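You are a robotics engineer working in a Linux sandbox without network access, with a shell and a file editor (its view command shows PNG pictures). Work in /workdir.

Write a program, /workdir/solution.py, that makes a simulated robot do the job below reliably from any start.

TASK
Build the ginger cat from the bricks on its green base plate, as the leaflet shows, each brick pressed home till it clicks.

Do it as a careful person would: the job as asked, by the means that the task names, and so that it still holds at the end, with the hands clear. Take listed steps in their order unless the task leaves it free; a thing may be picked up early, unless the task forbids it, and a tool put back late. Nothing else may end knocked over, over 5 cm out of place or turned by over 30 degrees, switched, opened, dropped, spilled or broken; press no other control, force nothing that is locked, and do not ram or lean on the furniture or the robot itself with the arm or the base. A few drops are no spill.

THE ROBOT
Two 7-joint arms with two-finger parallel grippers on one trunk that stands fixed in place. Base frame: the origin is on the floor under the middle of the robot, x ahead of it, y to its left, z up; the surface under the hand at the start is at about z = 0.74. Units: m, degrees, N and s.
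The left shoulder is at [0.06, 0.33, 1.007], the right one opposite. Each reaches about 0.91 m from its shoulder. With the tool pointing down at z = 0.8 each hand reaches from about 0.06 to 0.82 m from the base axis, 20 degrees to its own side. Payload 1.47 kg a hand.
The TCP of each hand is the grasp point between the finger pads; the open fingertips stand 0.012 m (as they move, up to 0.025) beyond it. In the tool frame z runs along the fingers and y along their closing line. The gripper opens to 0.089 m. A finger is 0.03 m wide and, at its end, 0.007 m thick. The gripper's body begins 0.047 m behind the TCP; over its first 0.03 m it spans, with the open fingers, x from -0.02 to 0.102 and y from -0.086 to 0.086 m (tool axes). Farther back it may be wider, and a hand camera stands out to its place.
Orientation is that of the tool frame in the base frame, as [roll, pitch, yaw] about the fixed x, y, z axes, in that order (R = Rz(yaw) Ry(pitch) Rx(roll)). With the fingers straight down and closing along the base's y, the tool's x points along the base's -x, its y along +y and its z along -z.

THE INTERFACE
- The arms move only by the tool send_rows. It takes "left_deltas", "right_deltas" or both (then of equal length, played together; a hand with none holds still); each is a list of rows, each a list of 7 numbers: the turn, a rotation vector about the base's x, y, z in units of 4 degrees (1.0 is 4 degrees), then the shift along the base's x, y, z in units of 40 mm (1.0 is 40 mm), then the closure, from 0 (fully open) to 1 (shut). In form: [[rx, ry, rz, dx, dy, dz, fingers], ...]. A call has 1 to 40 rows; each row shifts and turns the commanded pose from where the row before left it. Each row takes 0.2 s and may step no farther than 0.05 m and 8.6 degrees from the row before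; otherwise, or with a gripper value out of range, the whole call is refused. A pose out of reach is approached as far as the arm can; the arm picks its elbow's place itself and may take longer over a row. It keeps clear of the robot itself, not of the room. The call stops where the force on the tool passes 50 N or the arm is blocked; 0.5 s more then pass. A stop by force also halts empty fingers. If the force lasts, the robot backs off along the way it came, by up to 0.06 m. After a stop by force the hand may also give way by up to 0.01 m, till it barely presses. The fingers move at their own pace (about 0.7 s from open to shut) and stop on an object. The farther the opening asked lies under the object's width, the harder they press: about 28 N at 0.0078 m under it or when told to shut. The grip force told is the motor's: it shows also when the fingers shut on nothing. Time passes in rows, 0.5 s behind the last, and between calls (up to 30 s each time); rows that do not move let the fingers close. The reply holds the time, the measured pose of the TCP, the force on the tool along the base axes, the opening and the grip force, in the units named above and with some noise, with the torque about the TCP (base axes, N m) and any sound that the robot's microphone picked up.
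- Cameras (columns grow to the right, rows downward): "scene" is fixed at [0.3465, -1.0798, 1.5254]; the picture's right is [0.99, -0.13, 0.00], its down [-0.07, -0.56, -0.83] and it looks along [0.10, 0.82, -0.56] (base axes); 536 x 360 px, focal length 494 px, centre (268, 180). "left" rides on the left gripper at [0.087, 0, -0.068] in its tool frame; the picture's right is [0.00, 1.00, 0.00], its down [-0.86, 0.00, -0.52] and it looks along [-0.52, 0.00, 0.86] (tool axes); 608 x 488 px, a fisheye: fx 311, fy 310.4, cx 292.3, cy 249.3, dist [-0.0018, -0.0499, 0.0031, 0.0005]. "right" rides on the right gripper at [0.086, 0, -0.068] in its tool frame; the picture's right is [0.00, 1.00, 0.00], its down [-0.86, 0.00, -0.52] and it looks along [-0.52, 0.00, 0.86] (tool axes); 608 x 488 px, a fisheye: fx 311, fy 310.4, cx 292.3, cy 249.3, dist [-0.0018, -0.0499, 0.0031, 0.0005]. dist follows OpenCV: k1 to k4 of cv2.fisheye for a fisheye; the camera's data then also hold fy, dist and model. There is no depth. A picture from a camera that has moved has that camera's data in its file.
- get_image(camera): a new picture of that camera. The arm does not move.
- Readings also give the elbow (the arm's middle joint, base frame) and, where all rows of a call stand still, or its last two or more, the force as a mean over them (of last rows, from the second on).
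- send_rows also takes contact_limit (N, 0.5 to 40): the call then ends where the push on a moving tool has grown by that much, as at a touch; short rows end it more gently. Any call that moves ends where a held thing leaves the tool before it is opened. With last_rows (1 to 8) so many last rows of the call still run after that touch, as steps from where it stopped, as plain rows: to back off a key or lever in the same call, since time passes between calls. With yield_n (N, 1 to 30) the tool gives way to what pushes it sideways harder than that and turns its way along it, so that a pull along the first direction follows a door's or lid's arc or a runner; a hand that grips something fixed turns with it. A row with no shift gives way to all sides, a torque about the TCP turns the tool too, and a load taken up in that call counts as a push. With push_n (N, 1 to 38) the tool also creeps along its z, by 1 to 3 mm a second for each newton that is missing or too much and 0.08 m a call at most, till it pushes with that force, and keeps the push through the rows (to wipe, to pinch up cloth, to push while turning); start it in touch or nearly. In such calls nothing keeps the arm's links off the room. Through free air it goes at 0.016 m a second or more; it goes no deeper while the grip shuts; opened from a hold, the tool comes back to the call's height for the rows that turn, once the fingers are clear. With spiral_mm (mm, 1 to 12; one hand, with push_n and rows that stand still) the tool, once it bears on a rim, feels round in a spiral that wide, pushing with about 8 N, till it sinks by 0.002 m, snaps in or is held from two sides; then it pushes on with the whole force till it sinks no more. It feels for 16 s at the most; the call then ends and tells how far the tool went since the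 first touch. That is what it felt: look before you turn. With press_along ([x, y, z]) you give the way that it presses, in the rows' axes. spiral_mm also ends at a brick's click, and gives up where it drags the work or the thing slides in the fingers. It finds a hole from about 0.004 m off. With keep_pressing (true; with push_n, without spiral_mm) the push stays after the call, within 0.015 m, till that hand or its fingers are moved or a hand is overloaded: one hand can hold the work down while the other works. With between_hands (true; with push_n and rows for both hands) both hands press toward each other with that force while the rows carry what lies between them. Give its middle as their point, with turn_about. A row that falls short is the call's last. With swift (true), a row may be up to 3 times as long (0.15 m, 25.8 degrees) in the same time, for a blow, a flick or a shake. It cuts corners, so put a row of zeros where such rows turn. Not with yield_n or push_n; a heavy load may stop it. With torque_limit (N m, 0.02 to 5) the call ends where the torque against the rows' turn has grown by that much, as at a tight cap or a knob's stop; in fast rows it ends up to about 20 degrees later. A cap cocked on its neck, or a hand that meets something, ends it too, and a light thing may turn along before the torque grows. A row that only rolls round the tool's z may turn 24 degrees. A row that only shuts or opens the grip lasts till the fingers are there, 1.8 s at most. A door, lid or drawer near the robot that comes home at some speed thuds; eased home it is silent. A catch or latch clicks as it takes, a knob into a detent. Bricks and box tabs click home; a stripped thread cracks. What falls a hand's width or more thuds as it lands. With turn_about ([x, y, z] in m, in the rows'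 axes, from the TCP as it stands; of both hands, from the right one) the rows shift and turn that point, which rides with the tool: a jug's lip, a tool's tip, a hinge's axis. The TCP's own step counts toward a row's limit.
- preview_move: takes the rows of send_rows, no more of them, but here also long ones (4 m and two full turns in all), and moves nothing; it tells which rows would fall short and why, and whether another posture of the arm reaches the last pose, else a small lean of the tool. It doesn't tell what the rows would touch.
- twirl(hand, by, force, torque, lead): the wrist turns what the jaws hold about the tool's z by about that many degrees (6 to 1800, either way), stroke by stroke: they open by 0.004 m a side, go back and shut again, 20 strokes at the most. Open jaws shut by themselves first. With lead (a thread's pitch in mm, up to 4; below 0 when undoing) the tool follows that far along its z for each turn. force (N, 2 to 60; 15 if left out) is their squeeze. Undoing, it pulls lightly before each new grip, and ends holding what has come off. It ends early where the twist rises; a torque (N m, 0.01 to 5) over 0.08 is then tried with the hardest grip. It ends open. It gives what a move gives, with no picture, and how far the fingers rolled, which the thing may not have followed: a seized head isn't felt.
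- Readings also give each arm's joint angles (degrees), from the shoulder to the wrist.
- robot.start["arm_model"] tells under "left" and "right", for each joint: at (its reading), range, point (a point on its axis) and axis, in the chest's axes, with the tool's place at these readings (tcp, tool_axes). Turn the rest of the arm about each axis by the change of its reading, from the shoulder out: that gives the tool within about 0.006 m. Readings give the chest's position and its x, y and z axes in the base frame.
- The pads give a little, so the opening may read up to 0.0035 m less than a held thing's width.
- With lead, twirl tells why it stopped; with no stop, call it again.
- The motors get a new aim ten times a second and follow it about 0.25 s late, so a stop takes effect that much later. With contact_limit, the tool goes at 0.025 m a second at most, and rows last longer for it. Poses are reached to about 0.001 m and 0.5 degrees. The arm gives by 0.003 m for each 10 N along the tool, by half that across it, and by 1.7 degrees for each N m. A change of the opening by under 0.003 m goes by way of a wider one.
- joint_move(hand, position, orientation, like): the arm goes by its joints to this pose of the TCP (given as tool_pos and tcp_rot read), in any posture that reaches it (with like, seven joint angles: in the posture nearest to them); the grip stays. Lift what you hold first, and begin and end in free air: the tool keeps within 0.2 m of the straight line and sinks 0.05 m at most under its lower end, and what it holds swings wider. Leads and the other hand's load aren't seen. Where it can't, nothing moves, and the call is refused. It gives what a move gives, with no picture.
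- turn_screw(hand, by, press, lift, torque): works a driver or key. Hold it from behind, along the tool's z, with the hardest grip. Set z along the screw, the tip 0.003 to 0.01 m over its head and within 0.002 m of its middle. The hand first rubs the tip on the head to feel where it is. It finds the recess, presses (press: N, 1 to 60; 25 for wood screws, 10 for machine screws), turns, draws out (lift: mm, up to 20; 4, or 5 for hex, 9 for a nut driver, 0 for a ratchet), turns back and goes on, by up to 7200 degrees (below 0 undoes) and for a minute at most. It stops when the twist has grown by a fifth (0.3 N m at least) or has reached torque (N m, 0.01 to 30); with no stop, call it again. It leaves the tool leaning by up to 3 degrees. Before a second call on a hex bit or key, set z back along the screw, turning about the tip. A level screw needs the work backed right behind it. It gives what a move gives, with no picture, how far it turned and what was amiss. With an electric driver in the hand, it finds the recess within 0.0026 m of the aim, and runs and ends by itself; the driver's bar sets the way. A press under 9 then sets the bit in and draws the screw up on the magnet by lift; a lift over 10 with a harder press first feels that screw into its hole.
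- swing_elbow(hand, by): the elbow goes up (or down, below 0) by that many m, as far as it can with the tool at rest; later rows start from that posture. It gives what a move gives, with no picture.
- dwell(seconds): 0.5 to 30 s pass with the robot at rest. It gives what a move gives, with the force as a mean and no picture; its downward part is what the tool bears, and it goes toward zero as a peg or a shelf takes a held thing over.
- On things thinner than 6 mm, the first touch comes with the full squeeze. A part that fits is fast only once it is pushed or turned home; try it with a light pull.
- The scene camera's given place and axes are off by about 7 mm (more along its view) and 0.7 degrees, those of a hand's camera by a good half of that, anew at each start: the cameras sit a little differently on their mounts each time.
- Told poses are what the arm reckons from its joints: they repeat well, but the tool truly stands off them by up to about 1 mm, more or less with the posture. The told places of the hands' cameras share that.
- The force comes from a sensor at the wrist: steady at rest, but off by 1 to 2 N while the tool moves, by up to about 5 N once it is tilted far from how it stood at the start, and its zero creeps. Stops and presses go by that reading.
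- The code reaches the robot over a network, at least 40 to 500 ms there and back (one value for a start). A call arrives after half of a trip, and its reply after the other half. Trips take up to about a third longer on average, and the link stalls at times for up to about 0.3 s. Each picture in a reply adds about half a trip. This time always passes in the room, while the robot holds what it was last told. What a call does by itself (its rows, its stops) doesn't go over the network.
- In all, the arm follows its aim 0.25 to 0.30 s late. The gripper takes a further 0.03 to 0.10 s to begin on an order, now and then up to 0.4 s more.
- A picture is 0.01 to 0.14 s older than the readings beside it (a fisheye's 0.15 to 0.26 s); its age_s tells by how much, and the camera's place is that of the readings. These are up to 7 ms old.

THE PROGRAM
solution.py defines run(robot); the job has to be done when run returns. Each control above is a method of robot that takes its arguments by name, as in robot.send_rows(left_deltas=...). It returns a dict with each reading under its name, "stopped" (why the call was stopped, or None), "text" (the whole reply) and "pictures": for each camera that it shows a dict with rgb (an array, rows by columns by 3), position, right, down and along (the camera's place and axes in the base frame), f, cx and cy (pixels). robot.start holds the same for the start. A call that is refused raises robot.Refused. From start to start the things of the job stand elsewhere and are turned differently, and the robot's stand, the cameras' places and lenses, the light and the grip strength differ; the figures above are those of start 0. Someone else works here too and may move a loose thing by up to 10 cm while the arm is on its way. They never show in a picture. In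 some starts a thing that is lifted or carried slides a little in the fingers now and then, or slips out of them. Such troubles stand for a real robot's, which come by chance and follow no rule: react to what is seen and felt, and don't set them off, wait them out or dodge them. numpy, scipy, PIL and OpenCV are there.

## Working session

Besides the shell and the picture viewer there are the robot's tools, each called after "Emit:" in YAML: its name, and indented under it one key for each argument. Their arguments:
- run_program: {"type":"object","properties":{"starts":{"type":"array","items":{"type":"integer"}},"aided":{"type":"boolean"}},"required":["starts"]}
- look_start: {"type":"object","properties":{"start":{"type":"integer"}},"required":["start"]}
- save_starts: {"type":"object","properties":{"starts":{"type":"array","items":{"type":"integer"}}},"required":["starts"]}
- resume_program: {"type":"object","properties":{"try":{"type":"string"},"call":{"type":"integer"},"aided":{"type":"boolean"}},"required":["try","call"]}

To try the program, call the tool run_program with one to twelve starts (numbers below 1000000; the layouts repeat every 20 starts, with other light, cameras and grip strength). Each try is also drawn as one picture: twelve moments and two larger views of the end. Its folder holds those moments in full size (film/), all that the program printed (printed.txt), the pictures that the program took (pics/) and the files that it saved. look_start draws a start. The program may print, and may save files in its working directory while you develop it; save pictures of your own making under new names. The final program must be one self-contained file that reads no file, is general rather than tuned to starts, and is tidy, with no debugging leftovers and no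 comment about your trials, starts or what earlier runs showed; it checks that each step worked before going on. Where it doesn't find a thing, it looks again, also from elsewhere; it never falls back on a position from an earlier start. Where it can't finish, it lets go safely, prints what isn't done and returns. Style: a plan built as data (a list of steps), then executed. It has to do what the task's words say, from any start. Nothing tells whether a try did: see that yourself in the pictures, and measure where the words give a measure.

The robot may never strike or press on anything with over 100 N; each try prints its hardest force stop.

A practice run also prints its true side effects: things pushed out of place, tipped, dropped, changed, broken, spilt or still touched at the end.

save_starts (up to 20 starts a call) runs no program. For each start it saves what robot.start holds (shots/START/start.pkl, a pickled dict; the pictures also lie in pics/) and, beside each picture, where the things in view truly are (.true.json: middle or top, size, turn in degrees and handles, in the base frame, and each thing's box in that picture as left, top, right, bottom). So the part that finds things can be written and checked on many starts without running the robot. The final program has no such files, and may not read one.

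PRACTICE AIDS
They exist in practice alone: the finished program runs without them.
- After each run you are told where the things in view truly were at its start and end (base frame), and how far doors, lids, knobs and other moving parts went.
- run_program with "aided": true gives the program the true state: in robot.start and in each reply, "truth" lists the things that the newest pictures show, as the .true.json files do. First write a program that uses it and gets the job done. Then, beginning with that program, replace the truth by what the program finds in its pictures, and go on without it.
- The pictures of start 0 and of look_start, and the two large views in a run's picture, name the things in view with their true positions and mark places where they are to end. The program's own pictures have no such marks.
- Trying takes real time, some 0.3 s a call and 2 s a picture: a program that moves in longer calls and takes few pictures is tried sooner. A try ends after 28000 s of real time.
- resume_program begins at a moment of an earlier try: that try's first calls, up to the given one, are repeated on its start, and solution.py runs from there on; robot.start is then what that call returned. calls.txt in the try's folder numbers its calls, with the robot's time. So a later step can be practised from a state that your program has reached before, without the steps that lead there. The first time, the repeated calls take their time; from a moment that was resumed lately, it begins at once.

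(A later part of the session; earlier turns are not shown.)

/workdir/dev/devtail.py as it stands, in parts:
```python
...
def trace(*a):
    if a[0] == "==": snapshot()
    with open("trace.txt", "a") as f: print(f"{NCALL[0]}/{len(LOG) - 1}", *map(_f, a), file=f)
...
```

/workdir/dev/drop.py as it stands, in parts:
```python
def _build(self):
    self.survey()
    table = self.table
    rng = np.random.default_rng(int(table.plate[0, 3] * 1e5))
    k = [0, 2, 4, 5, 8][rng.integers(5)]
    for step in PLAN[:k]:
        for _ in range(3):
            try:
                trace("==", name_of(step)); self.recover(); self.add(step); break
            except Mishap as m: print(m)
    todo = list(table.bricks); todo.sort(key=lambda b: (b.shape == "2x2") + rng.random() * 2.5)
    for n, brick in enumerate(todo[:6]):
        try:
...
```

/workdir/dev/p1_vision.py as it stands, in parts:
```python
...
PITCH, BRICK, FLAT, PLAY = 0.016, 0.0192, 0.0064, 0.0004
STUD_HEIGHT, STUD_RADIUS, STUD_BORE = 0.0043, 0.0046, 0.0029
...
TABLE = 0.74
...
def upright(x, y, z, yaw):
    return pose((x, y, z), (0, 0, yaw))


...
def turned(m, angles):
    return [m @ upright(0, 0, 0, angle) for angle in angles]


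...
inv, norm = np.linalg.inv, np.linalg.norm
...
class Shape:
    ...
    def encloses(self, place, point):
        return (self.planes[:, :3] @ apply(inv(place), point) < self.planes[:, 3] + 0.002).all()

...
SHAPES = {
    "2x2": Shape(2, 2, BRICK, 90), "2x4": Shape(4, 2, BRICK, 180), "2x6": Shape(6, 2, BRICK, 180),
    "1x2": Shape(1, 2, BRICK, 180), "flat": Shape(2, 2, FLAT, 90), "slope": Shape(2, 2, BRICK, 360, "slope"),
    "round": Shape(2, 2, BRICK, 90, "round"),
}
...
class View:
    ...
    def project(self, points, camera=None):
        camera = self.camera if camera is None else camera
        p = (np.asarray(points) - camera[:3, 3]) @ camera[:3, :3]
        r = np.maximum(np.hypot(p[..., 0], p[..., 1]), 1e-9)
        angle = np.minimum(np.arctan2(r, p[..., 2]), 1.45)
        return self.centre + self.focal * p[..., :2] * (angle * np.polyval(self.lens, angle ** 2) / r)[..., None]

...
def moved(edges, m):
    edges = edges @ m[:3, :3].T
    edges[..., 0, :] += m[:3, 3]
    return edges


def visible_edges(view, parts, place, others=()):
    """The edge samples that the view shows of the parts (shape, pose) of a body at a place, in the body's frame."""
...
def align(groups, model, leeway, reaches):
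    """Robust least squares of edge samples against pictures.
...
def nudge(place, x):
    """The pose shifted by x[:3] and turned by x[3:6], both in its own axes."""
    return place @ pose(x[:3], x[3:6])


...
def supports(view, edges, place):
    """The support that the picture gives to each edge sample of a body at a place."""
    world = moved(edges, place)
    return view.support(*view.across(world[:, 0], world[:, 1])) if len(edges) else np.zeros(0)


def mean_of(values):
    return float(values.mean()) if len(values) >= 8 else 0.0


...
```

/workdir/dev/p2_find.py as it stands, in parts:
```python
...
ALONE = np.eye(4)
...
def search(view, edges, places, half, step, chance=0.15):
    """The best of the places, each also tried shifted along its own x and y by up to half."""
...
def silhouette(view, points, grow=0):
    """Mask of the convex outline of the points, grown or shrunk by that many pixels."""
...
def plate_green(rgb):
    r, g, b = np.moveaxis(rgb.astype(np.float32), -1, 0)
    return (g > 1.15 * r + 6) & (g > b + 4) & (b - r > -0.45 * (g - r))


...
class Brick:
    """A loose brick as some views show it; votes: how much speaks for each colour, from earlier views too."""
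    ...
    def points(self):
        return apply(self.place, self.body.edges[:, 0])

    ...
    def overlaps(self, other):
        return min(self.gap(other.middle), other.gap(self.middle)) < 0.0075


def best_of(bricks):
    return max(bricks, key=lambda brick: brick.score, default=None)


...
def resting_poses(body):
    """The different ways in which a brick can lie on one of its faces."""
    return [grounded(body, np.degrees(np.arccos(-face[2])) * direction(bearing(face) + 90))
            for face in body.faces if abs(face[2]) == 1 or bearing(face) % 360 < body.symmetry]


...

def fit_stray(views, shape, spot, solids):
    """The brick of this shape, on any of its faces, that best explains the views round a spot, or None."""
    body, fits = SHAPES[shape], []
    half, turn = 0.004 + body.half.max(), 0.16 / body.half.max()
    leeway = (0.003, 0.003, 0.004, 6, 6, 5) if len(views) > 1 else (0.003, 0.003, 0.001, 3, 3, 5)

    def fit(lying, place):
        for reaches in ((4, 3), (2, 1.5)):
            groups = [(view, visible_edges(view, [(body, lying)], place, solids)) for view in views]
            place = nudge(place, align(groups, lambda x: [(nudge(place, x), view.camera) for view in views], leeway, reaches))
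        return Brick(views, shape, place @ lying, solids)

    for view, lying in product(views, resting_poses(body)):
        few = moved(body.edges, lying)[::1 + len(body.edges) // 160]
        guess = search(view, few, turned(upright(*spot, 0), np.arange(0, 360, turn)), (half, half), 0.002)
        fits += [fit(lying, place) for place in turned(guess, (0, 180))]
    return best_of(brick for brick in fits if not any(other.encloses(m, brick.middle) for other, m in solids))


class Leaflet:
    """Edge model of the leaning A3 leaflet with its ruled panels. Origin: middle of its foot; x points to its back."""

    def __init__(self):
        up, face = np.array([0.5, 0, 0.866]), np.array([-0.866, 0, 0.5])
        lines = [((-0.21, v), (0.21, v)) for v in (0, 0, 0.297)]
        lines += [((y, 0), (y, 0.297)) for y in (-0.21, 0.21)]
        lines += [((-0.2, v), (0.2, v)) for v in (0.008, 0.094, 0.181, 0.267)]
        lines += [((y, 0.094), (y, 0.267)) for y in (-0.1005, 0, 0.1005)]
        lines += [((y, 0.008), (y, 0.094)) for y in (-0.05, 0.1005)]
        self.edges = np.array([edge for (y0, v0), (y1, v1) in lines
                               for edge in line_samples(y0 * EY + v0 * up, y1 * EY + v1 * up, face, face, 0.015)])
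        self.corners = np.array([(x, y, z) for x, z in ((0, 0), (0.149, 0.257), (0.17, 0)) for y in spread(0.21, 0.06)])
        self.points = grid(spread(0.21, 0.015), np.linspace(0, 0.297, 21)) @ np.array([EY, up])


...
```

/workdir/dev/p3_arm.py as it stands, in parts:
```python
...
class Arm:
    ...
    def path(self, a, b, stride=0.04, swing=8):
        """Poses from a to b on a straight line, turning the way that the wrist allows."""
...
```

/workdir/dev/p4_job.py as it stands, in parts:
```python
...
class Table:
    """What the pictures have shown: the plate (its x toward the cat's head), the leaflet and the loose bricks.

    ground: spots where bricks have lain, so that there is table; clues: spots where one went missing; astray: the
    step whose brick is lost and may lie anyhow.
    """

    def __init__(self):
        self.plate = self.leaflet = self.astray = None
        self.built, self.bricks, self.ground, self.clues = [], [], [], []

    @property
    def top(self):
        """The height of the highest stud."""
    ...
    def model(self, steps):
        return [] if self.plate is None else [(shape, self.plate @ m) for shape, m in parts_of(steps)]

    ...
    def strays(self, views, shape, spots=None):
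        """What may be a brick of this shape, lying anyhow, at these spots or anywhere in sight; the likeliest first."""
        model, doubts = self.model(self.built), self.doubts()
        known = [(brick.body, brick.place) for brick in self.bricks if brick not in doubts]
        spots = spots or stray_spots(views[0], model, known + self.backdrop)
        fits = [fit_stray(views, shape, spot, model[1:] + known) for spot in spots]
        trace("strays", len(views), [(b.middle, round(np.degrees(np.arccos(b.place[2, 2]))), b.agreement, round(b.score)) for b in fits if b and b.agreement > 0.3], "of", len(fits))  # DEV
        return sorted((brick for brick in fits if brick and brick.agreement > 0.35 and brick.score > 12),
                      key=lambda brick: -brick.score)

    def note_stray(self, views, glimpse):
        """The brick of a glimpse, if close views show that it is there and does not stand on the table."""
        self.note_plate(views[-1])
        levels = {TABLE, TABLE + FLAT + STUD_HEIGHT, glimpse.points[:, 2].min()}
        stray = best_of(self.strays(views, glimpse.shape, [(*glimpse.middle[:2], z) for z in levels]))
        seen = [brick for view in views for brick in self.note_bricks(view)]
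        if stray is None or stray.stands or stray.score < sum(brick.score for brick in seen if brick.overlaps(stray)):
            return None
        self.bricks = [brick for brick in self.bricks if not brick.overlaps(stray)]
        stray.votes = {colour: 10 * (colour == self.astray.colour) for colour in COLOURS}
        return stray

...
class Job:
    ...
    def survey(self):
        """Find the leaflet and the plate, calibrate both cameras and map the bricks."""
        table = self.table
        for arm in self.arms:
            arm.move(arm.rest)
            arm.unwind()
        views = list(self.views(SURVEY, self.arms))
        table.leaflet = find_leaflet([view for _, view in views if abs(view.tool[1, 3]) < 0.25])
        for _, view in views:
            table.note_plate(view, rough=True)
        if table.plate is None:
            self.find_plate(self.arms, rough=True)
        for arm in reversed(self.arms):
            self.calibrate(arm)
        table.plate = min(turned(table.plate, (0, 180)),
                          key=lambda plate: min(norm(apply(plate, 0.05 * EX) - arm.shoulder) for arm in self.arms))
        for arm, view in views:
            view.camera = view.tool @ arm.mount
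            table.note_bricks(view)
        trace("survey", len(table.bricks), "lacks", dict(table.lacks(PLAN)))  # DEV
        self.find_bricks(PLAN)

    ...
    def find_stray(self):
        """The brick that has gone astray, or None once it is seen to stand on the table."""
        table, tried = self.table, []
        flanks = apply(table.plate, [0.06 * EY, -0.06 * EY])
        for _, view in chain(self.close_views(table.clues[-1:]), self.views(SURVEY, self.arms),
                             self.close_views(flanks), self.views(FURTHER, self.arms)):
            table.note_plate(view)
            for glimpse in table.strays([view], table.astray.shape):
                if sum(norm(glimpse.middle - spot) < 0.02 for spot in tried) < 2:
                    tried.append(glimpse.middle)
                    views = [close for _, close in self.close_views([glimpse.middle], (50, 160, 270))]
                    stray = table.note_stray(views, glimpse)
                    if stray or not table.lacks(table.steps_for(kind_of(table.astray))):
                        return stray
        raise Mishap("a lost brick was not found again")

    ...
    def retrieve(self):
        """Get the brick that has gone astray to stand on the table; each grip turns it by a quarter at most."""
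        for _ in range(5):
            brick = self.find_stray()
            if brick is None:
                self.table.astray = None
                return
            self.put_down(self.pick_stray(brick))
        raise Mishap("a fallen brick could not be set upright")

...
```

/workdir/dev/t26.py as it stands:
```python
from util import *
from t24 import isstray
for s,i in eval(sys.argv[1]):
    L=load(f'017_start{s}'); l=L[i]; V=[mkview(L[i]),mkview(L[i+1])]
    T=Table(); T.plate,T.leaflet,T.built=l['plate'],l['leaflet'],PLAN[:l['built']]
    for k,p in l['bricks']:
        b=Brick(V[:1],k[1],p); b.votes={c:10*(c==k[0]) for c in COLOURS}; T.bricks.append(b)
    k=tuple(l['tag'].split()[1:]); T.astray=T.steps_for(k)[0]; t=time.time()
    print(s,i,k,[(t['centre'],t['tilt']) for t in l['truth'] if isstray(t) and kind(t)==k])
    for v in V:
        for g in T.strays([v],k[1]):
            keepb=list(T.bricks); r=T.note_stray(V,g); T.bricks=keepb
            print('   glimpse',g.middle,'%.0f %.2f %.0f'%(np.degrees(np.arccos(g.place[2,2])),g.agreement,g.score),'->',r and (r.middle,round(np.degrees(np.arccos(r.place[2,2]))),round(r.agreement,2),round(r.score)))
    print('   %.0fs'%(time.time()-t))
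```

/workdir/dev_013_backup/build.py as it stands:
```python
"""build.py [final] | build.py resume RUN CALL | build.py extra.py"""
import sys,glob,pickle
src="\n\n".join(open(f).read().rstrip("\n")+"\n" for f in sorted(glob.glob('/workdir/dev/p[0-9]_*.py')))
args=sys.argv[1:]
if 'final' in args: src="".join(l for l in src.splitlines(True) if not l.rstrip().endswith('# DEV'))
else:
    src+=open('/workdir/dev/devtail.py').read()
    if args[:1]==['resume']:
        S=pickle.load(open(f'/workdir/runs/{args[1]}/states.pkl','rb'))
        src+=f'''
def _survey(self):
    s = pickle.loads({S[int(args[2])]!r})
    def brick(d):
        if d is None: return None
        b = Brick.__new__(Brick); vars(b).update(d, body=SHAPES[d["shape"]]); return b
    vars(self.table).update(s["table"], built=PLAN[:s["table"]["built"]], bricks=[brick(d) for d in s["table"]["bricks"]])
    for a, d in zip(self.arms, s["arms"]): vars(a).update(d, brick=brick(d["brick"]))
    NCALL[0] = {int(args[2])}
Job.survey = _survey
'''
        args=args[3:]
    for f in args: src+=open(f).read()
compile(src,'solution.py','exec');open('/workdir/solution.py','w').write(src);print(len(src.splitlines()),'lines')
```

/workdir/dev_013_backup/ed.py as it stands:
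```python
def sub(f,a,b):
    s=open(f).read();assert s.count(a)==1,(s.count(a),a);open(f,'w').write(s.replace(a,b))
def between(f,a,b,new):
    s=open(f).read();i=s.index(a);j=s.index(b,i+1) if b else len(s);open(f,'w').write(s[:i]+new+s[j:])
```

```bash
cd /workdir; python - <<'E'
import sys; sys.path.insert(0,'dev')
from ed import *
f='dev/p2_find.py'
between(f,'def fit_stray(','class Leaflet:','''def fit_strays(views, shape, spots, scene):
    """For each spot, the brick of this shape, on any of its faces, that best explains the views there.

    scene: (shape, pose) of the plate and the known bricks. Edges of these that show where the brick would cover them
    count against it.
    """
    body, solids = SHAPES[shape], scene[1:]
    half, turn = 0.004 + body.half.max(), 0.16 / body.half.max()
    leeway = (0.003, 0.003, 0.004, 6, 6, 5) if len(views) > 1 else (0.003, 0.003, 0.001, 3, 3, 5)
    explained = [np.zeros(view.rgb.shape[:2]) for view in views]
    for view, image in zip(views, explained):
        edges = visible_edges(view, scene, ALONE)
        columns, rows = np.round(view.project(edges[:, 0])).astype(int).T
        image[rows, columns] = supports(view, edges, ALONE) - 0.1

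    def fit(lying, place):
        for reaches in ((4, 3), (2, 1.5)):
            groups = [(view, visible_edges(view, [(body, lying)], place, near)) for view in views]
            place = nudge(place, align(groups, lambda x: [(nudge(place, x), view.camera) for view in views], leeway, reaches))
        brick = Brick(views, shape, place @ lying, near)
        brick.score -= sum(image[silhouette(view, brick.corners, 1)].sum() for view, image in zip(views, explained))
        return brick

    for spot in spots:
        near, fits = [(other, m) for other, m in solids if norm(m[:2, 3] - spot[:2]) < 0.15], []
        for view, lying in product(views, resting_poses(body)):
            few = moved(body.edges, lying)[::1 + len(body.edges) // 160]
            guess = search(view, few, turned(upright(*spot, 0), np.arange(0, 360, turn)), (half, half), 0.002)
            fits += [fit(lying, place) for place in turned(guess, (0, 180))]
        yield best_of(brick for brick in fits if not any(other.encloses(m, brick.middle) for other, m in near))


''')
f='dev/p4_job.py'
sub(f,'fits = [fit_stray(views, shape, spot, model[1:] + known) for spot in spots]','fits = list(fit_strays(views, shape, spots, model + known))')
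E
cd dev; export OMP_NUM_THREADS=1; timeout 560 python -u t26.py "[(0,38),(0,42),(3,64),(7,83),(12,77)]" > /tmp/a.txt 2>&1 & timeout 560 python -u t26.py "[(12,65),(12,81),(18,65),(18,73),(18,93),(3,96)]" > /tmp/b.txt 2>&1; wait; cat /tmp/a.txt /tmp/b.txt | cut -c1-170
```

```text
0 38 ('lime', '1x2') [([0.668, 0.136, 0.748], 90)]
   glimpse [0.455 0.196 0.75 ] 1 0.43 22 -> None
   glimpse [0.455 0.196 0.749] 1 0.43 22 -> None
   glimpse [0.668 0.139 0.756] 91 0.47 20 -> (array([0.67 , 0.136, 0.749]), 91, 0.52, 40)
   glimpse [0.455 0.196 0.75 ] 2 0.46 19 -> None
   62s
0 42 ('lime', '1x2') [([0.454, 0.07, 0.762], 1), ([0.668, 0.136, 0.748], 90)]
   glimpse [0.454 0.07  0.76 ] 0 0.60 34 -> (array([0.454, 0.07 , 0.761]), 1, 0.6, 77)
   glimpse [0.456 0.072 0.751] 2 0.49 23 -> (array([0.454, 0.07 , 0.761]), 1, 0.6, 77)
   glimpse [0.549 0.03  0.76 ] 7 0.36 19 -> (array([0.549, 0.03 , 0.759]), 13, 0.43, 43)
   glimpse [0.455 0.197 0.75 ] 1 0.46 18 -> None
   glimpse [0.455 0.197 0.75 ] 1 0.46 18 -> None
   glimpse [0.259 0.214 0.756] 89 0.37 14 -> None
   glimpse [0.559 0.028 0.75 ] 2 0.36 13 -> (array([0.548, 0.03 , 0.76 ]), 170, 0.4, 34)
   glimpse [0.453 0.07  0.76 ] 1 0.60 43 -> (array([0.454, 0.07 , 0.761]), 1, 0.6, 77)
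   glimpse [0.454 0.197 0.749] 0 0.46 27 -> None
   glimpse [0.276 0.105 0.748] 89 0.41 19 -> None
   glimpse [0.462 0.188 0.75 ] 3 0.41 19 -> None
   glimpse [0.281 0.088 0.754] 176 0.45 18 -> None
   221s
3 64 ('red', 'flat') [([0.482, -0.051, 0.756], 0)]
   glimpse [0.531 0.045 0.748] 177 0.64 55 -> (array([0.53 , 0.045, 0.75 ]), 172, 0.48, 65)
   glimpse [0.531 0.044 0.748] 178 0.60 50 -> (array([0.528, 0.043, 0.753]), 171, 0.48, 64)
   glimpse [0.531 0.044 0.748] 178 0.60 49 -> (array([0.528, 0.043, 0.753]), 171, 0.48, 64)
   glimpse [0.531 0.044 0.748] 178 0.60 49 -> (array([0.529, 0.043, 0.753]), 171, 0.47, 63)
   glimpse [ 0.482 -0.051  0.754] 3 0.51 56 -> (array([ 0.482, -0.051,  0.753]), 3, 0.48, 71)
   glimpse [0.527 0.046 0.756] 90 0.39 24 -> (array([0.527, 0.043, 0.757]), 167, 0.48, 66)
   glimpse [0.526 0.046 0.756] 91 0.38 22 -> (array([0.527, 0.043, 0.757]), 167, 0.49, 67)
   glimpse [ 0.27  -0.086  0.747] 179 0.37 17 -> None
   glimpse [ 0.27  -0.086  0.747] 179 0.37 17 -> None
   187s
7 83 ('orange', '2x2') [([0.54, -0.038, 0.762], 0)]
   glimpse [ 0.541 -0.038  0.76 ] 0 0.60 70 -> (array([ 0.541, -0.038,  0.761]), 0, 0.6, 114)
   glimpse [ 0.541 -0.038  0.76 ] 0 0.60 70 -> (array([ 0.541, -0.038,  0.761]), 0, 0.6, 114)
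   glimpse [ 0.541 -0.038  0.76 ] 0 0.60 70 -> (array([ 0.541, -0.038,  0.761]), 0, 0.6, 114)
   glimpse [ 0.541 -0.038  0.76 ] 0 0.60 70 -> (array([ 0.541, -0.038,  0.761]), 0, 0.6, 114)
   glimpse [ 0.543 -0.039  0.752] 2 0.49 51 -> (array([ 0.541, -0.038,  0.761]), 0, 0.6, 114)
   glimpse [ 0.543 -0.039  0.752] 2 0.49 51 -> (array([ 0.541, -0.038,  0.761]), 0, 0.6, 114)
   glimpse [ 0.582 -0.162  0.753] 176 0.37 18 -> (array([ 0.587, -0.169,  0.747]), 176, 0.41, 48)
12 65 ('brown', '2x2') [([0.363, 0.227, 0.756], 90)]
   glimpse [0.362 0.228 0.756] 91 0.44 32 -> (array([0.362, 0.228, 0.756]), 90, 0.45, 65)
   glimpse [0.362 0.228 0.756] 91 0.44 32 -> (array([0.362, 0.228, 0.756]), 90, 0.45, 65)
   glimpse [0.362 0.228 0.756] 91 0.44 32 -> (array([0.362, 0.228, 0.756]), 90, 0.45, 65)
   glimpse [0.362 0.227 0.756] 90 0.48 35 -> (array([0.362, 0.228, 0.756]), 90, 0.45, 65)
   glimpse [0.362 0.227 0.756] 90 0.48 35 -> (array([0.362, 0.228, 0.756]), 90, 0.45, 65)
   glimpse [0.362 0.227 0.756] 90 0.48 35 -> (array([0.362, 0.228, 0.756]), 90, 0.45, 65)
   glimpse [0.362 0.227 0.756] 90 0.48 35 -> (array([0.362, 0.228, 0.756]), 90, 0.45, 65)
   115s
12 81 ('white', '2x2') [([0.316, 0.278, 0.752], 180)]
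   glimpse [0.316 0.278 0.754] 179 0.72 72 -> (array([0.316, 0.278, 0.754]), 179, 0.73, 158)
   glimpse [0.316 0.278 0.754] 179 0.72 72 -> (array([0.316, 0.278, 0.754]), 179, 0.73, 158)
   glimpse [0.316 0.278 0.754] 179 0.72 72 -> (array([0.316, 0.278, 0.754]), 179, 0.73, 158)
   glimpse [ 0.393 -0.028  0.754] 178 0.65 26 -> (array([ 0.393, -0.028,  0.754]), 179, 0.67, 91)
   glimpse [0.316 0.279 0.753] 179 0.75 86 -> (array([0.316, 0.278, 0.754]), 179, 0.73, 158)
   glimpse [0.316 0.279 0.753] 179 0.75 86 -> (array([0.316, 0.278, 0.754]), 179, 0.73, 158)
   glimpse [ 0.393 -0.029  0.754] 179 0.69 67 -> (array([ 0.393, -0.028,  0.754]), 179, 0.67, 91)
   glimpse [ 0.393 -0.029  0.754] 179 0.69 67 -> (array([ 0.393, -0.028,  0.754]), 179, 0.67, 91)
   glimpse [ 0.393 -0.029  0.754] 179 0.69 67 -> (array([ 0.393, -0.028,  0.754]), 179, 0.67, 91)
   148s
18 65 ('lime', '1x2') [([0.495, 0.121, 0.748], 90)]
   glimpse [0.496 0.123 0.747] 90 0.62 36 -> (array([0.496, 0.122, 0.748]), 90, 0.61, 62)
   glimpse [0.496 0.123 0.747] 90 0.62 36 -> (array([0.496, 0.122, 0.748]), 90, 0.61, 62)
   glimpse [0.496 0.123 0.747] 90 0.62 36 -> (array([0.496, 0.122, 0.748]), 90, 0.61, 62)
   glimpse [0.494 0.12  0.754] 173 0.39 13 -> (array([0.496, 0.122, 0.748]), 90, 0.61, 62)
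   glimpse [0.496 0.122 0.747] 90 0.68 23 -> (array([0.496, 0.122, 0.748]), 90, 0.61, 62)
   glimpse [0.496 0.122 0.747] 90 0.68 23 -> (array([0.496, 0.122, 0.748]), 90, 0.61, 62)
   glimpse [0.496 0.122 0.747] 90 0.68 23 -> (array([0.496, 0.122, 0.748]), 90, 0.61, 62)
   105s
18 73 ('red', 'flat') [([0.609, 0.092, 0.745], 180)]
   glimpse [0.609 0.092 0.748] 178 0.64 62 -> (array([0.609, 0.092, 0.747]), 176, 0.66, 112)
   glimpse [0.609 0.092 0.748] 179 0.64 61 -> (array([0.609, 0.092, 0.747]), 176, 0.66, 112)
   glimpse [0.602 0.024 0.745] 6 0.50 38 -> None
   glimpse [0.609 0.059 0.744] 6 0.47 29 -> None
   glimpse [0.61  0.091 0.747] 179 0.76 63 -> (array([0.609, 0.092, 0.747]), 176, 0.66, 116)
   glimpse [0.61  0.091 0.747] 180 0.76 63 -> (array([0.609, 0.092, 0.747]), 176, 0.66, 116)
   glimpse [0.61  0.091 0.747] 180 0.76 63 -> (array([0.609, 0.092, 0.747]), 176, 0.66, 116)
   glimpse [0.605 0.053 0.744] 4 0.47 33 -> None
   glimpse [0.6   0.02  0.744] 4 0.44 29 -> None
   124s
18 93 ('brown', '2x2') [([0.582, -0.043, 0.756], 90)]
   glimpse [ 0.621 -0.044  0.756] 94 0.48 36 -> None
   glimpse [ 0.621 -0.044  0.756] 94 0.48 36 -> None
   glimpse [ 0.581 -0.041  0.756] 91 0.54 51 -> (array([ 0.581, -0.041,  0.756]), 90, 0.56, 71)
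   glimpse [0.6   0.026 0.749] 0 0.54 50 -> None
   glimpse [0.6   0.026 0.749] 0 0.54 50 -> None
```

```bash
cd /workdir; python - <<'E'
import sys; sys.path.insert(0,'dev')
from ed import *
f='dev/p2_find.py'
sub(f,'''    for spot in spots:
        near, fits =''','''    def possible(brick):
        green = min(mean_of(plate_green(view.rgb[silhouette(view, brick.corners)])) for view in views)
        return green < 0.25 and not any(other.encloses(m, brick.middle) for other, m in solids)

    for spot in spots:
        near, fits =''')
sub(f,'''        yield best_of(brick for brick in fits if not any(other.encloses(m, brick.middle) for other, m in near))
''','''        brick = best_of(filter(possible, fits))
        if brick and brick.agreement > 0.35 and brick.score > 12 * len(views):
            yield brick
''')
sub(f,'"""For each spot, the brick of this shape, on any of its faces, that best explains the views there.','"""The bricks of this shape, on any of their faces, that the views together show at these spots.')
f='dev/p4_job.py'
between(f,'''        trace("strays"''','''    def note_stray''','''        fits = [a for a in fits if a is best_of(b for b in fits if a.overlaps(b))]
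        trace("strays", len(views), [(b.middle, round(np.degrees(np.arccos(b.place[2, 2]))), b.agreement, round(b.score)) for b in fits], "of", len(spots))  # DEV
        return sorted(fits, key=lambda brick: -brick.score)

''')
sub(f,'''        levels = {TABLE, TABLE + FLAT + STUD_HEIGHT, glimpse.points[:, 2].min()}
''','''        levels = TABLE, max(TABLE + FLAT + STUD_HEIGHT, glimpse.points[:, 2].min())
''')
sub(f,'''        table, tried = self.table, []
''','''        table = self.table
''')
sub(f,'''for spot in tried) < 2:
                    tried.append(glimpse.middle)''','''for spot in table.examined) < 3:
                    table.examined.append(glimpse.middle)''')
sub(f,'self.built, self.bricks, self.ground, self.clues = [], [], [], []','self.built, self.bricks, self.ground, self.clues, self.examined = [], [], [], [], []')
sub(f,'''step whose brick is lost and may lie anyhow.
''','''step whose brick is lost and may lie anyhow; examined: spots where it seemed to be.
''')
sub(f,'''                self.table.astray = None
                return''','''                self.table.astray, self.table.examined = None, []
                return''')
sub(f,'''        stray.votes = {colour''','''        self.clues.append(stray.middle)
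        stray.votes = {colour''')
sub('dev/drop.py','k = [0, 2, 4, 5, 8][rng.integers(5)]','k = [0, 1, 2, 3, 5][rng.integers(5)]')
E
python dev/build.py dev/drop.py
```

```text
1875 lines
```

Emit:
run_program:
  starts: [1,4,13]
  aided: true

```text
start 1: the program ran to its end; ended at 286 s after 83 calls; force stops 0; side effects: brick cat is still touched; picture: runs/019_start1/film.png
truly, at the start (base frame, m): green base plate middle [0.573, -0.074, 0.745], turned -90.0 degrees; white two-by-two brick middle [0.669, -0.151, 0.752], turned 50.0 degrees; white two-by-two brick middle [0.526, -0.427, 0.752], turned 157.0 degrees; orange two-by-two brick middle [0.435, 0.15, 0.752], turned 72.0 degrees; orange two-by-two brick middle [0.559, -0.305, 0.752], turned -117.0 degrees; orange two-by-six brick middle [0.618, 0.213, 0.752], turned 134.0 degrees; orange two-by-two brick middle [0.434, 0.047, 0.752], turned 153.0 degrees; brown two-by-two brick middle [0.678, -0.062, 0.752], turned 14.0 degrees; white two-by-two brick middle [0.38, 0.151, 0.752], turned -171.0 degrees; orange two-by-two brick middle [0.576, 0.027, 0.752], turned 74.0 degrees; red two-by-two building plate middle [0.674, 0.115, 0.745], turned 159.0 degrees; brown two-by-two brick middle [0.521, 0.218, 0.752], turned -76.0 degrees; white two-by-four brick middle [0.477, -0.085, 0.752], turned 100.0 degrees; light green one-by-two brick middle [0.711, 0.017, 0.752], turned 68.0 degrees; orange two-by-two brick middle [0.419, -0.119, 0.752], turned -149.0 degrees; light green one-by-two brick middle [0.507, 0.085, 0.752], turned -133.0 degrees
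truly, at the end (base frame, m): green base plate middle [0.573, -0.074, 0.745], turned -90.0 degrees; white two-by-two brick middle [0.669, -0.151, 0.752], turned 50.0 degrees; white two-by-two brick middle [0.526, -0.427, 0.752], turned 157.0 degrees; orange two-by-two brick middle [0.435, 0.15, 0.752], turned 72.0 degrees; orange two-by-two brick middle [0.559, -0.305, 0.752], turned -117.0 degrees; orange two-by-six brick middle [0.496, 0.295, 0.807], turned 78.0 degrees; orange two-by-two brick middle [0.434, 0.047, 0.752], turned 153.0 degrees; brown two-by-two brick middle [0.678, -0.062, 0.752], turned 14.0 degrees; white two-by-two brick middle [0.38, 0.151, 0.752], turned -171.0 degrees; orange two-by-two brick middle [0.576, 0.027, 0.752], turned 74.0 degrees; red two-by-two building plate middle [0.674, 0.115, 0.745], turned 159.0 degrees; brown two-by-two brick middle [0.532, 0.218, 0.752], turned -99.0 degrees; white two-by-four brick middle [0.477, -0.085, 0.752], turned 100.0 degrees; light green one-by-two brick middle [0.711, 0.017, 0.752], turned 68.0 degrees; orange two-by-two brick middle [0.419, -0.119, 0.752], turned -149.0 degrees; light green one-by-two brick middle [0.507, 0.085, 0.752], turned -133.0 degrees
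   there is no free spot for the brick
   there is no free spot for the brick
   there is no free spot for the brick
62 ('orange', '2x6') table LOST 19
Stopped: there is no free spot for the brick
built 0 calls 83 pics 24 real 498 cpu 328

start 4: the program ran to its end; ended at 2481 s after 757 calls; force stops 0; side effects: none; picture: runs/019_start4/film.png
truly, at the start (base frame, m): green base plate middle [0.488, -0.043, 0.745], turned -70.0 degrees; white two-by-two brick middle [0.448, 0.078, 0.752], turned 49.0 degrees; white two-by-two brick middle [0.288, -0.186, 0.752], turned -83.0 degrees; orange two-by-two brick middle [0.372, -0.114, 0.752], turned -66.0 degrees; orange two-by-two brick middle [0.378, 0.056, 0.752], turned 52.0 degrees; orange two-by-six brick middle [0.356, 0.276, 0.752], turned 174.0 degrees; orange two-by-two brick middle [0.37, -0.271, 0.752], turned -168.0 degrees; brown two-by-two brick middle [0.493, -0.167, 0.752], turned -73.0 degrees; white two-by-two brick middle [0.245, 0.153, 0.752], turned 73.0 degrees; orange two-by-two brick middle [0.394, -0.395, 0.752], turned 70.0 degrees; red two-by-two building plate middle [0.457, 0.242, 0.745], turned -8.0 degrees; brown two-by-two brick middle [0.498, 0.152, 0.752], turned 112.0 degrees; white two-by-four brick middle [0.478, -0.321, 0.752], turned -143.0 degrees; light green one-by-two brick middle [0.388, -0.005, 0.752], turned -44.0 degrees; orange two-by-two brick middle [0.227, -0.066, 0.752], turned 114.0 degrees; light green one-by-two brick middle [0.27, 0.057, 0.752], turned -98.0 degrees
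truly, at the end (base frame, m): green base plate middle [0.487, -0.044, 0.745], turned -69.0 degrees; orange two-by-two brick middle [0.369, -0.1, 0.752], turned 180.0 degrees; orange two-by-two brick middle [0.307, -0.168, 0.756], turned 93.0 degrees; orange two-by-six brick middle [0.356, 0.276, 0.752], turned 174.0 degrees; orange two-by-two brick middle [0.37, -0.271, 0.752], turned -168.0 degrees; brown two-by-two brick middle [0.493, -0.167, 0.752], turned -73.0 degrees; orange two-by-two brick middle [0.394, -0.395, 0.752], turned 70.0 degrees; brown two-by-two brick middle [0.286, -0.12, 0.756], turned -90.0 degrees; white two-by-four brick middle [0.478, -0.321, 0.752], turned -143.0 degrees; light green one-by-two brick middle [0.388, -0.005, 0.752], turned -44.0 degrees; orange two-by-two brick middle [0.227, -0.066, 0.752], turned 114.0 degrees; light green one-by-two brick middle [0.27, 0.057, 0.752], turned -98.0 degrees; orange two-by-two sloped brick middle [0.284, 0.187, 0.752], turned -93.0 degrees; orange two-by-two sloped brick middle [0.364, 0.089, 0.752], turned 177.0 degrees; white round brick middle [0.381, -0.201, 0.752], turned 174.0 degrees
the brick slipped out of the fingers
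104 ('orange', 'slope') ? ok 22
   no hand can get at the brick
   no hand can get at the brick
   no hand can get at the brick
142 ('red', 'flat') plate LOST 25
the brick slipped out of the fingers
176 ('orange', 'slope') ? ok 9
   the right arm fell short
   the right arm fell short
   the right arm fell short
200 ('orange', '2x2') table LOST 64
   a lost brick was not found again
   a lost brick was not found again
   a lost brick was not found again
282 ('orange', '2x2') plate LOST 340
   the fingers met something beside the fallen brick
   the fingers met something beside the fallen brick
   a lost brick was not found again
635 ('brown', '2x2') table LOST 120
built 2 calls 757 pics 225 real 2281 cpu 955

start 13: the program ran to its end; ended at 4660 s after 1194 calls; force stops 0; side effects: none; picture: runs/019_start13/film.png
truly, at the start (base frame, m): green base plate middle [0.61, -0.324, 0.745], turned -159.0 degrees; white two-by-two brick middle [0.639, -0.155, 0.752], turned 3.0 degrees; white two-by-two brick middle [0.464, -0.352, 0.752], turned 90.0 degrees; orange two-by-two brick middle [0.443, 0.077, 0.752], turned 153.0 degrees; orange two-by-two brick middle [0.422, -0.452, 0.752], turned 44.0 degrees; orange two-by-six brick middle [0.566, -0.023, 0.752], turned -165.0 degrees; orange two-by-two brick middle [0.488, -0.494, 0.752], turned -166.0 degrees; brown two-by-two brick middle [0.602, -0.478, 0.752], turned -32.0 degrees; white two-by-two brick middle [0.398, 0.002, 0.752], turned -152.0 degrees; orange two-by-two brick middle [0.496, -0.087, 0.752], turned 29.0 degrees; red two-by-two building plate middle [0.626, 0.085, 0.745], turned -155.0 degrees; brown two-by-two brick middle [0.613, 0.178, 0.752], turned -109.0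 degrees; white two-by-four brick middle [0.565, -0.135, 0.752], turned -78.0 degrees; light green one-by-two brick middle [0.358, 0.087, 0.752], turned -122.0 degrees; orange two-by-two brick middle [0.52, 0.131, 0.752], turned -14.0 degrees; light green one-by-two brick middle [0.563, 0.258, 0.752], turned -28.0 degrees
truly, at the end (base frame, m): green base plate middle [0.609, -0.323, 0.745], turned -159.0 degrees; white two-by-two brick middle [0.639, -0.155, 0.752], turned 3.0 degrees; white two-by-two brick middle [0.579, -0.335, 0.758], turned -159.0 degrees; orange two-by-two brick middle [0.426, 0.088, 0.752], turned -176.0 degrees; orange two-by-two brick middle [0.341, 0.01, 0.756], turned 58.0 degrees; orange two-by-six brick middle [0.566, -0.023, 0.752], turned -165.0 degrees; orange two-by-two brick middle [0.488, -0.494, 0.752], turned -166.0 degrees; brown two-by-two brick middle [0.602, -0.478, 0.752], turned -32.0 degrees; white two-by-two brick middle [0.638, -0.312, 0.758], turned -69.0 degrees; orange two-by-two brick middle [0.496, -0.087, 0.752], turned 29.0 degrees; red two-by-two building plate middle [0.497, -0.224, 0.745], turned 155.0 degrees; brown two-by-two brick middle [0.609, 0.179, 0.752], turned -109.0 degrees; white two-by-four brick middle [0.565, -0.135, 0.752], turned -78.0 degrees; light green one-by-two brick middle [0.358, 0.087, 0.752], turned -122.0 degrees; orange two-by-two brick middle [0.51, 0.061, 0.756], turned 45.0 degrees; light green one-by-two brick middle [0.563, 0.258, 0.752], turned -28.0 degrees
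124 ('orange', 'slope') table ok 39
180 ('red', 'flat') plate ok 9
the brick slipped out of the fingers
200 ('orange', 'slope') ? ok 8
   the right arm fell short
   the right arm fell short
   the right arm fell short
223 ('orange', '2x2') table LOST 360
the fingers did not close on the brick's sides
597 ('brown', '2x2') ? ok 0
   a lost brick was not found again
   a lost brick was not found again
   a lost brick was not found again
614 ('orange', '2x2') table LOST 578
built 2 calls 1194 pics 409 real 4307 cpu 1975
```

```bash
cd /workdir; f() { grep -v " gap \| plate \| held \|   \. \|-> \[\|elbow\|dropped from" runs/019_start$1/trace.txt | awk -F/ -v a=$2 -v b=$3 '$1>=a && $1<=b' | cut -c1-230; }; f 1 62 75; echo; f 4 88 104; echo; f 4 142 152;  f 4 200 225
```

```text
62/19 == recover 2x6 table
64/20 strays 1 (([0.496 0.296 0.754] 180 0.754 193)) of 13
70/23 strays 3 (([0.496 0.296 0.754] 179 0.789 632)) of 2
71/23 way 11.2 left (orange 2x6) [0.496 0.296 0.754] twist 54 None lean [-59.99 -0.00]
74/23 gripped stray 0.0317 0.0316 tool z [-0.19 -0.84 -0.50] landing 7.35

91/22    ! left (heard: click, pop) [0.475 -0.015 0.777] [0.10 0.20 0.80] 0.0316
92/23 seated? [-0.00 0.14 -0.12] [0.14 0.05 -0.08] -
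95/24 == drop slope x
96/24 way 5.5 left (orange slope) [0.252 0.209 0.750] twist 153 None lean [-0.00 0.00]
98/25 close-up [-0.43 0.03 0.03] -0.105 0.659 room 0.026 [-17.23 2.39 34.14 1.99 -21.16]
101/25 gripped 0.0316 20 [0.00 -0.10 0.30] [-0.73 0.93 -0.68] [-0.00 0.00 -0.07]
104/26 == recover slope ?

142/33 == recover flat plate
145/34 strays 1 (([0.515 -0.013 0.753] 0 0.647 76)) of 16
151/37 strays 3 (([0.516 -0.013 0.753] 1 0.64 197)) of 2
151/37 MISHAP no hand can get at the brick
151/37 == recover flat plate
200/53 == recover 2x2 table
202/54 strays 1 (([0.276 -0.106 0.755] 91 0.437 33)) of 13
208/57 strays 3 (([0.277 -0.106 0.755] 90 0.509 107)) of 2
209/57 way 3.72 right (orange 2x2) [0.277 -0.106 0.755] twist 199 None lean [78.12 0.00]
212/57 gripped stray 0.0316 0.0316 tool z [-0.19 -0.09 -0.98] landing 2.25
214/57 preview (right hand would fall short: row 4, 5 (row 4: joint 5 at its end (1 is at the shoulder); short by 0.004 m and 6.0 degrees; another posture of the arm reaches the last pose))
218/57 put down right (orange 2x2) [0.37 -0.10] 0 lying [0.00 10.00 0.00] tool z [0.93 0.00 -0.37] [28.00 5.00 36.00 162.00 -110.00 65.00 164.00]
220/57    ! right (stopped in row 13 (right hand): the force on the tool changed by as much as was asked; the commanded pose now lies on the row's line, as far along as ) [0.359 -0.101 0.767] [-0.20 0.10 2.20] 0.0316
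```

```bash
cd /workdir; f() { grep -v " plate \| held \|   \. \|-> \[\|dropped from" runs/019_start$1/trace.txt | awk -F/ -v a=$2 -v b=$3 '$1>=a && $1<=b' | cut -c1-250; }; f 1 75 83; echo; f 4 219 250; sed -n 98,104p runs/019_start4/calls.txt; grep -c "" runs/019_start4/trace.txt; grep -h "gripped" runs/019_start13/trace.txt | cut -c1-60; grep -h -B9 "^91/22" runs/019_start4/trace.txt | cut -c1-150
```

```text
75/23    gap [-0.96 -0.14 -1.12] [0.22 0.13 0.05]
77/23    gap [-0.86 -0.34 -0.72] [0.13 0.15 0.05]
77/23    gap [-0.80 -0.34 -0.72] [0.13 0.15 0.05]
77/23 MISHAP there is no free spot for the brick
77/23 == recover 2x6 table
79/23 MISHAP there is no free spot for the brick
79/23 == recover 2x6 table
81/23 MISHAP there is no free spot for the brick

220/57    ! right (stopped in row 13 (right hand): the force on the tool changed by as much as was asked; the commanded pose now lies on the row's line, as far along as ) [0.359 -0.101 0.767] [-0.20 0.10 2.20] 0.0316
223/57    gap [-1.17 0.89 0.40] [-0.08 -0.06 0.03]
223/57 elbow right [80.00 30.00 -64.00 110.00 -149.00 -60.00 56.00] [0.387 -0.123 0.890]
226/58 strays 1 (([0.368 -0.100 0.750] 1 0.645 64)) of 13
227/58 elbow right [58.00 23.00 -32.00 104.00 -166.00 -57.00 34.00] [0.397 -0.106 0.890]
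231/59    gap [-1.27 0.12 -0.20] [0.08 -0.05 0.08]
231/59 elbow right [84.00 20.00 -60.00 116.00 -159.00 -55.00 137.00] [0.350 -0.125 0.890]
235/60    gap [-0.80 -15.61 -0.30] [0.26 -0.33 31.98]
236/60    gap [-1.00 -16.81 -0.20] [0.32 -0.25 31.48]
236/60 MISHAP the right arm fell short
236/60 == recover 2x2 table
237/60    gap [-0.47 -0.81 -0.60] [-0.14 0.52 0.53]
237/60 elbow right [85.00 38.00 -75.00 111.00 -139.00 -65.00 46.00] [0.387 -0.125 0.889]
239/60    gap [-0.37 -1.00 -0.70] [-0.14 0.40 0.40]
240/61 strays 1 (([0.368 -0.100 0.750] 1 0.622 60)) of 13
241/61    gap [-0.25 -1.13 -0.60] [-0.39 0.09 0.46]
241/61 elbow right [56.00 23.00 -29.00 103.00 -168.00 -57.00 35.00] [0.397 -0.108 0.889]
243/61    gap [-0.25 -0.80 -0.60] [-0.39 0.09 0.40]
245/62    gap [-1.00 -1.02 -0.10] [0.33 0.14 0.17]
245/62 elbow right [80.00 18.00 -54.00 116.00 -162.00 -54.00 139.00] [0.351 -0.126 0.890]
249/63    gap [-0.81 -15.75 -0.80] [0.20 -0.41 31.57]
250/63    gap [-0.91 -17.15 -1.00] [0.26 -0.33 31.56]
250/63 MISHAP the right arm fell short
250/63 == recover 2x2 table
98 235.5 s get_image
99 238.6 s send_rows
100 241.9 s send_rows
101 243.4 s send_rows
102 243.7 s get_image
103 245.4 s send_rows
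104 248.5 s send_rows
739
50/18 gripped 0.0316 26.6 [0.20 0.10 0.30] [-0.73 -0.01 -0.1
76/23 gripped 0.0316 26.7 [0.00 0.10 -0.10] [-0.12 -0.71 -0.
117/30 gripped 0.0316 27.1 [0.20 0.00 0.10] [0.51 0.06 -0.99
146/38 gripped stray 0.0316 0.0316 tool z [-0.25 -0.34 -0.91
171/43 gripped 0.0316 26.4 [0.10 0.30 0.20] [0.06 0.00 -0.96
197/49 gripped 0.0319 26.5 [-0.10 0.30 0.80] [0.83 -0.46 -0.
216/55 gripped 0.0316 26.8 [0.10 0.30 -0.20] [0.52 0.49 0.09
237/60 gripped stray 0.0319 0.0316 tool z [0.34 0.25 -0.91] 
594/186 gripped 0.0316 26.7 [0.00 -0.10 0.30] [0.68 0.65 -0.
604/188 gripped 0.0316 27 [-0.70 0.20 -0.50] [0.68 -0.56 -0.
82/22      . edge [0.56 0.33 5.96] [0.20 -0.08 -0.05]
83/22      . edge [0.24 0.02 4.96] [0.20 -0.08 -0.05]
84/22      . touch [0.69 0.39 3.86] [0.20 -0.08 -0.05] F [0.03 0.09 2.50] at (-10 -15)
85/22      . 4 [0.68 0.38 3.86] [0.30 -0.28 -0.05] F [1.03 0.47 3.50] at (-7 -17)
86/22      . 7 [0.53 0.30 3.86] [0.10 -0.18 -0.05] F [0.11 0.60 7.90] at (-9 -3)
87/22      . 10.7 [0.62 0.29 3.76] [0.10 0.22 -0.05] F [0.73 -0.05 10.80] at (-11 -9)
88/22      . 14.3 [0.68 0.35 3.46] [0.20 0.12 -0.05] F [-0.32 0.01 13.80] at (-4 -5)
89/22      . 18 [0.68 0.25 3.16] [0.30 -0.18 -0.15] F [-0.36 -0.40 16.50] at (-1 -3)
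90/22      . 18 [-0.82 -0.10 -1.04] [0.20 -0.18 -0.05] F [-0.06 0.13 12.60] at (5 -5)
91/22    ! left (heard: click, pop) [0.475 -0.015 0.777] [0.10 0.20 0.80] 0.0316
91/22      . eased [0.15 -0.98 -0.94] [0.10 0.02 -0.05] F [-0.14 0.48 0.90] at (-9 -8)
```

```bash
cd /workdir; f() { grep -v " gap \| plate \| held \|   \. \|-> \[\|dropped from\|elbow\|unwind" runs/019_start$1/trace.txt | awk -F/ -v a=$2 -v b=$3 '$1>=a && $1<=b' | cut -c1-190; }; f 4 282 420 | grep -v "strays . () "; echo; f 4 635 665; echo; f 13 223 275;  echo; f 13 614 760 | grep -v "strays . () "
```

```text
282/68 == recover 2x2 plate
285/69 strays 1 (([0.605 -0.030 0.754] 180 0.744 86)) of 15
293/72 strays 3 (([0.605 -0.030 0.753] 180 0.73 230)) of 2
294/72 way 19.1 right (orange 2x2) [0.605 -0.030 0.753] twist 189 None lean [45.04 -0.00]
299/72 gripped stray 0.0316 0.0316 tool z [0.65 0.28 -0.71] landing 16.4
304/72 put down right (orange 2x2) [0.30 -0.16] 180 lying [0.00 100.00 0.00] tool z [0.57 -0.00 -0.82] [27.00 -33.00 15.00 178.00 -64.00 16.00 -79.00]
306/72    ! right (stopped in row 12 (right hand): the force on the tool changed by as much as was asked; the commanded pose now lies on the row's line, as far along as ) [0.298 -0.160 0.777
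310/73 strays 1 (([0.303 -0.160 0.756] 91 0.513 25)) of 14
316/76 strays 3 (([0.304 -0.160 0.755] 90 0.559 120)) of 2
317/76 way 3.25 right (orange 2x2) [0.304 -0.160 0.755] twist 205 None lean [65.35 0.00]
320/76 gripped stray 0.0316 0.0316 tool z [-0.42 0.01 -0.91] landing 1.17
323/76 put down right (orange 2x2) [0.29 -0.16] 148 lying [0.00 0.00 0.00] tool z [-0.42 0.01 -0.91] [23.00 2.00 2.00 140.00 12.00 62.00 18.00]
329/77 strays 1 (([0.304 -0.160 0.756] 90 0.493 30)) of 13
337/80 strays 3 (([0.304 -0.160 0.755] 90 0.606 132)) of 2
338/80 way 3.25 right (orange 2x2) [0.304 -0.160 0.755] twist 205 None lean [65.45 0.00]
341/80 gripped stray 0.0316 0.0316 tool z [-0.42 0.01 -0.91] landing 1.17
344/80 put down right (orange 2x2) [0.29 -0.16] 158 lying [0.00 0.00 0.00] tool z [-0.42 0.01 -0.91] [22.00 2.00 4.00 140.00 12.00 62.00 18.00]
346/80    ! right (stopped in row 13 (right hand): the force on the tool changed by as much as was asked; the commanded pose now lies on the row's line, as far along as ) [0.323 -0.161 0.770
350/81 strays 1 (([0.303 -0.161 0.756] 91 0.539 51)) of 13
358/84 strays 3 (([0.304 -0.161 0.755] 90 0.577 122)) of 2
359/84 way 3.24 right (orange 2x2) [0.304 -0.161 0.755] twist 206 None lean [65.34 -0.00]
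362/84 gripped stray 0.0316 0.0316 tool z [-0.42 0.01 -0.91] landing 1.17
365/84 put down right (orange 2x2) [0.29 -0.16] 169 lying [0.00 0.00 0.00] tool z [-0.42 0.01 -0.91] [16.00 2.00 10.00 140.00 12.00 62.00 19.00]
367/84    ! right (stopped in row 12 (right hand): the force on the tool changed by as much as was asked; the commanded pose now lies on the row's line, as far along as ) [0.323 -0.162 0.772
371/85 strays 1 (([0.304 -0.162 0.755] 90 0.477 36)) of 13
373/86 strays 1 (([0.304 -0.162 0.756] 91 0.474 34)) of 13
375/87 strays 1 (([0.304 -0.162 0.756] 90 0.561 25) ([0.515 -0.010 0.749] 2 0.434 39)) of 16
381/90 strays 3 (([0.515 -0.012 0.747] 1 0.561 165)) of 2
383/91 strays 1 (([0.304 -0.162 0.756] 91 0.508 45) ([0.476 -0.022 0.786] 92 0.582 16)) of 13
395/96 strays 1 (([0.304 -0.162 0.756] 90 0.565 55)) of 13
406/101 strays 1 (([0.303 -0.162 0.756] 91 0.505 42)) of 13
408/102 strays 1 (([0.304 -0.162 0.756] 91 0.6 59)) of 13
410/103 strays 1 (([0.168 -0.479 0.756] 86 0.367 19) ([0.132 -0.480 0.756] 87 0.459 36)) of 6

635/185 == recover 2x2 table
637/186 strays 1 (([0.356 0.129 0.755] 180 0.784 82)) of 13
643/189 strays 3 (([0.356 0.129 0.754] 180 0.714 212)) of 2
644/189 way 18.6 left (brown 2x2) [0.356 0.129 0.754] twist 126 None lean [-45.30 0.00]
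647/189 gripped stray 0.0316 0.0316 tool z [0.32 -0.63 -0.71] landing 16.4
652/189 put down left (brown 2x2) [0.28 -0.12] -7.02e-15 lying [-0.00 -100.00 -0.00] tool z [0.57 -0.00 -0.82] [104.00 18.00 -31.00 128.00 -45.00 36.00 -68.00]
662/190 strays 1 (([0.304 -0.167 0.756] 90 0.586 63) ([0.283 -0.120 0.756] 90 0.576 31)) of 13

223/56 == recover 2x2 table
225/57 strays 1 (([0.400 0.026 0.753] 177 0.734 74) ([0.425 0.093 0.750] 1 0.676 69)) of 6
231/60 strays 3 (([0.397 0.022 0.753] 179 0.378 59)) of 2
232/60 way 17.9 left (orange 2x2) [0.397 0.022 0.753] twist 91.5 None lean [25.71 -0.00]
237/60 gripped stray 0.0319 0.0316 tool z [0.34 0.25 -0.91] landing 16.1
240/60 put down left (orange 2x2) [0.52 0.07] -135 lying [0.00 90.00 0.00] tool z [-0.64 -0.64 -0.43] [-19.00 60.00 41.00 82.00 19.00 84.00 -126.00]
242/60    ! left (stopped in row 11 (left hand): the force on the tool changed by as much as was asked; the commanded pose now lies on the row's line, as far along as t) [0.521 0.073 0.770] 
246/61 strays 1 (([0.510 0.067 0.756] 90 0.513 40)) of 6
252/64 strays 3 () of 2
254/65 strays 1 (([0.509 0.059 0.756] 90 0.539 53)) of 6
260/68 strays 3 () of 2
264/69 strays 1 (([0.511 0.062 0.756] 89 0.565 30)) of 6
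271/72 strays 3 () of 2
275/73 strays 1 (([0.265 -0.150 0.755] 86 0.377 20)) of 6

614/189 == recover 2x2 table
617/190 strays 1 (([0.512 0.067 0.756] 90 0.41 19)) of 6
619/191 strays 1 (([0.348 0.088 0.750] 1 0.352 16) ([0.339 0.009 0.756] 90 0.611 68)) of 6
630/195 strays 1 (([0.511 0.062 0.756] 89 0.57 31) ([0.342 0.012 0.756] 89 0.57 58) ([0.609 0.179 0.750] 1 0.455 37)) of 6
641/199 strays 1 (([0.426 -0.039 0.750] 3 0.399 24) ([0.437 -0.176 0.750] 2 0.441 31) ([0.266 -0.155 0.755] 93 0.37 21)) of 6
647/202 strays 3 (([0.436 -0.176 0.749] 1 0.443 87)) of 2
653/205 strays 3 (([0.427 -0.039 0.750] 1 0.429 86)) of 2
658/207 strays 1 (([0.508 0.066 0.756] 91 0.453 37) ([0.338 0.017 0.756] 89 0.44 32)) of 6
668/211 strays 1 (([0.508 0.066 0.756] 91 0.606 23) ([0.338 0.016 0.756] 90 0.59 63)) of 6
670/212 strays 1 (([0.258 0.325 0.755] 98 0.413 16)) of 6
684/216 strays 1 (([0.497 -0.236 0.756] 88 0.57 20)) of 10
694/221 strays 1 (([0.503 -0.223 0.748] 3 0.507 47)) of 13
702/225 strays 1 (([0.505 -0.228 0.748] 4 0.43 28)) of 13
712/229 strays 1 (([0.218 -0.511 0.755] 101 0.398 14) ([0.251 -0.511 0.756] 102 0.39 14)) of 13
726/233 strays 1 (([0.231 -0.549 0.756] 92 0.355 18) ([0.231 -0.369 0.756] 93 0.466 34)) of 6
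746/240 strays 1 (([0.232 -0.421 0.756] 101 0.404 15) ([0.230 -0.163 0.756] 93 0.375 20)) of 6
```

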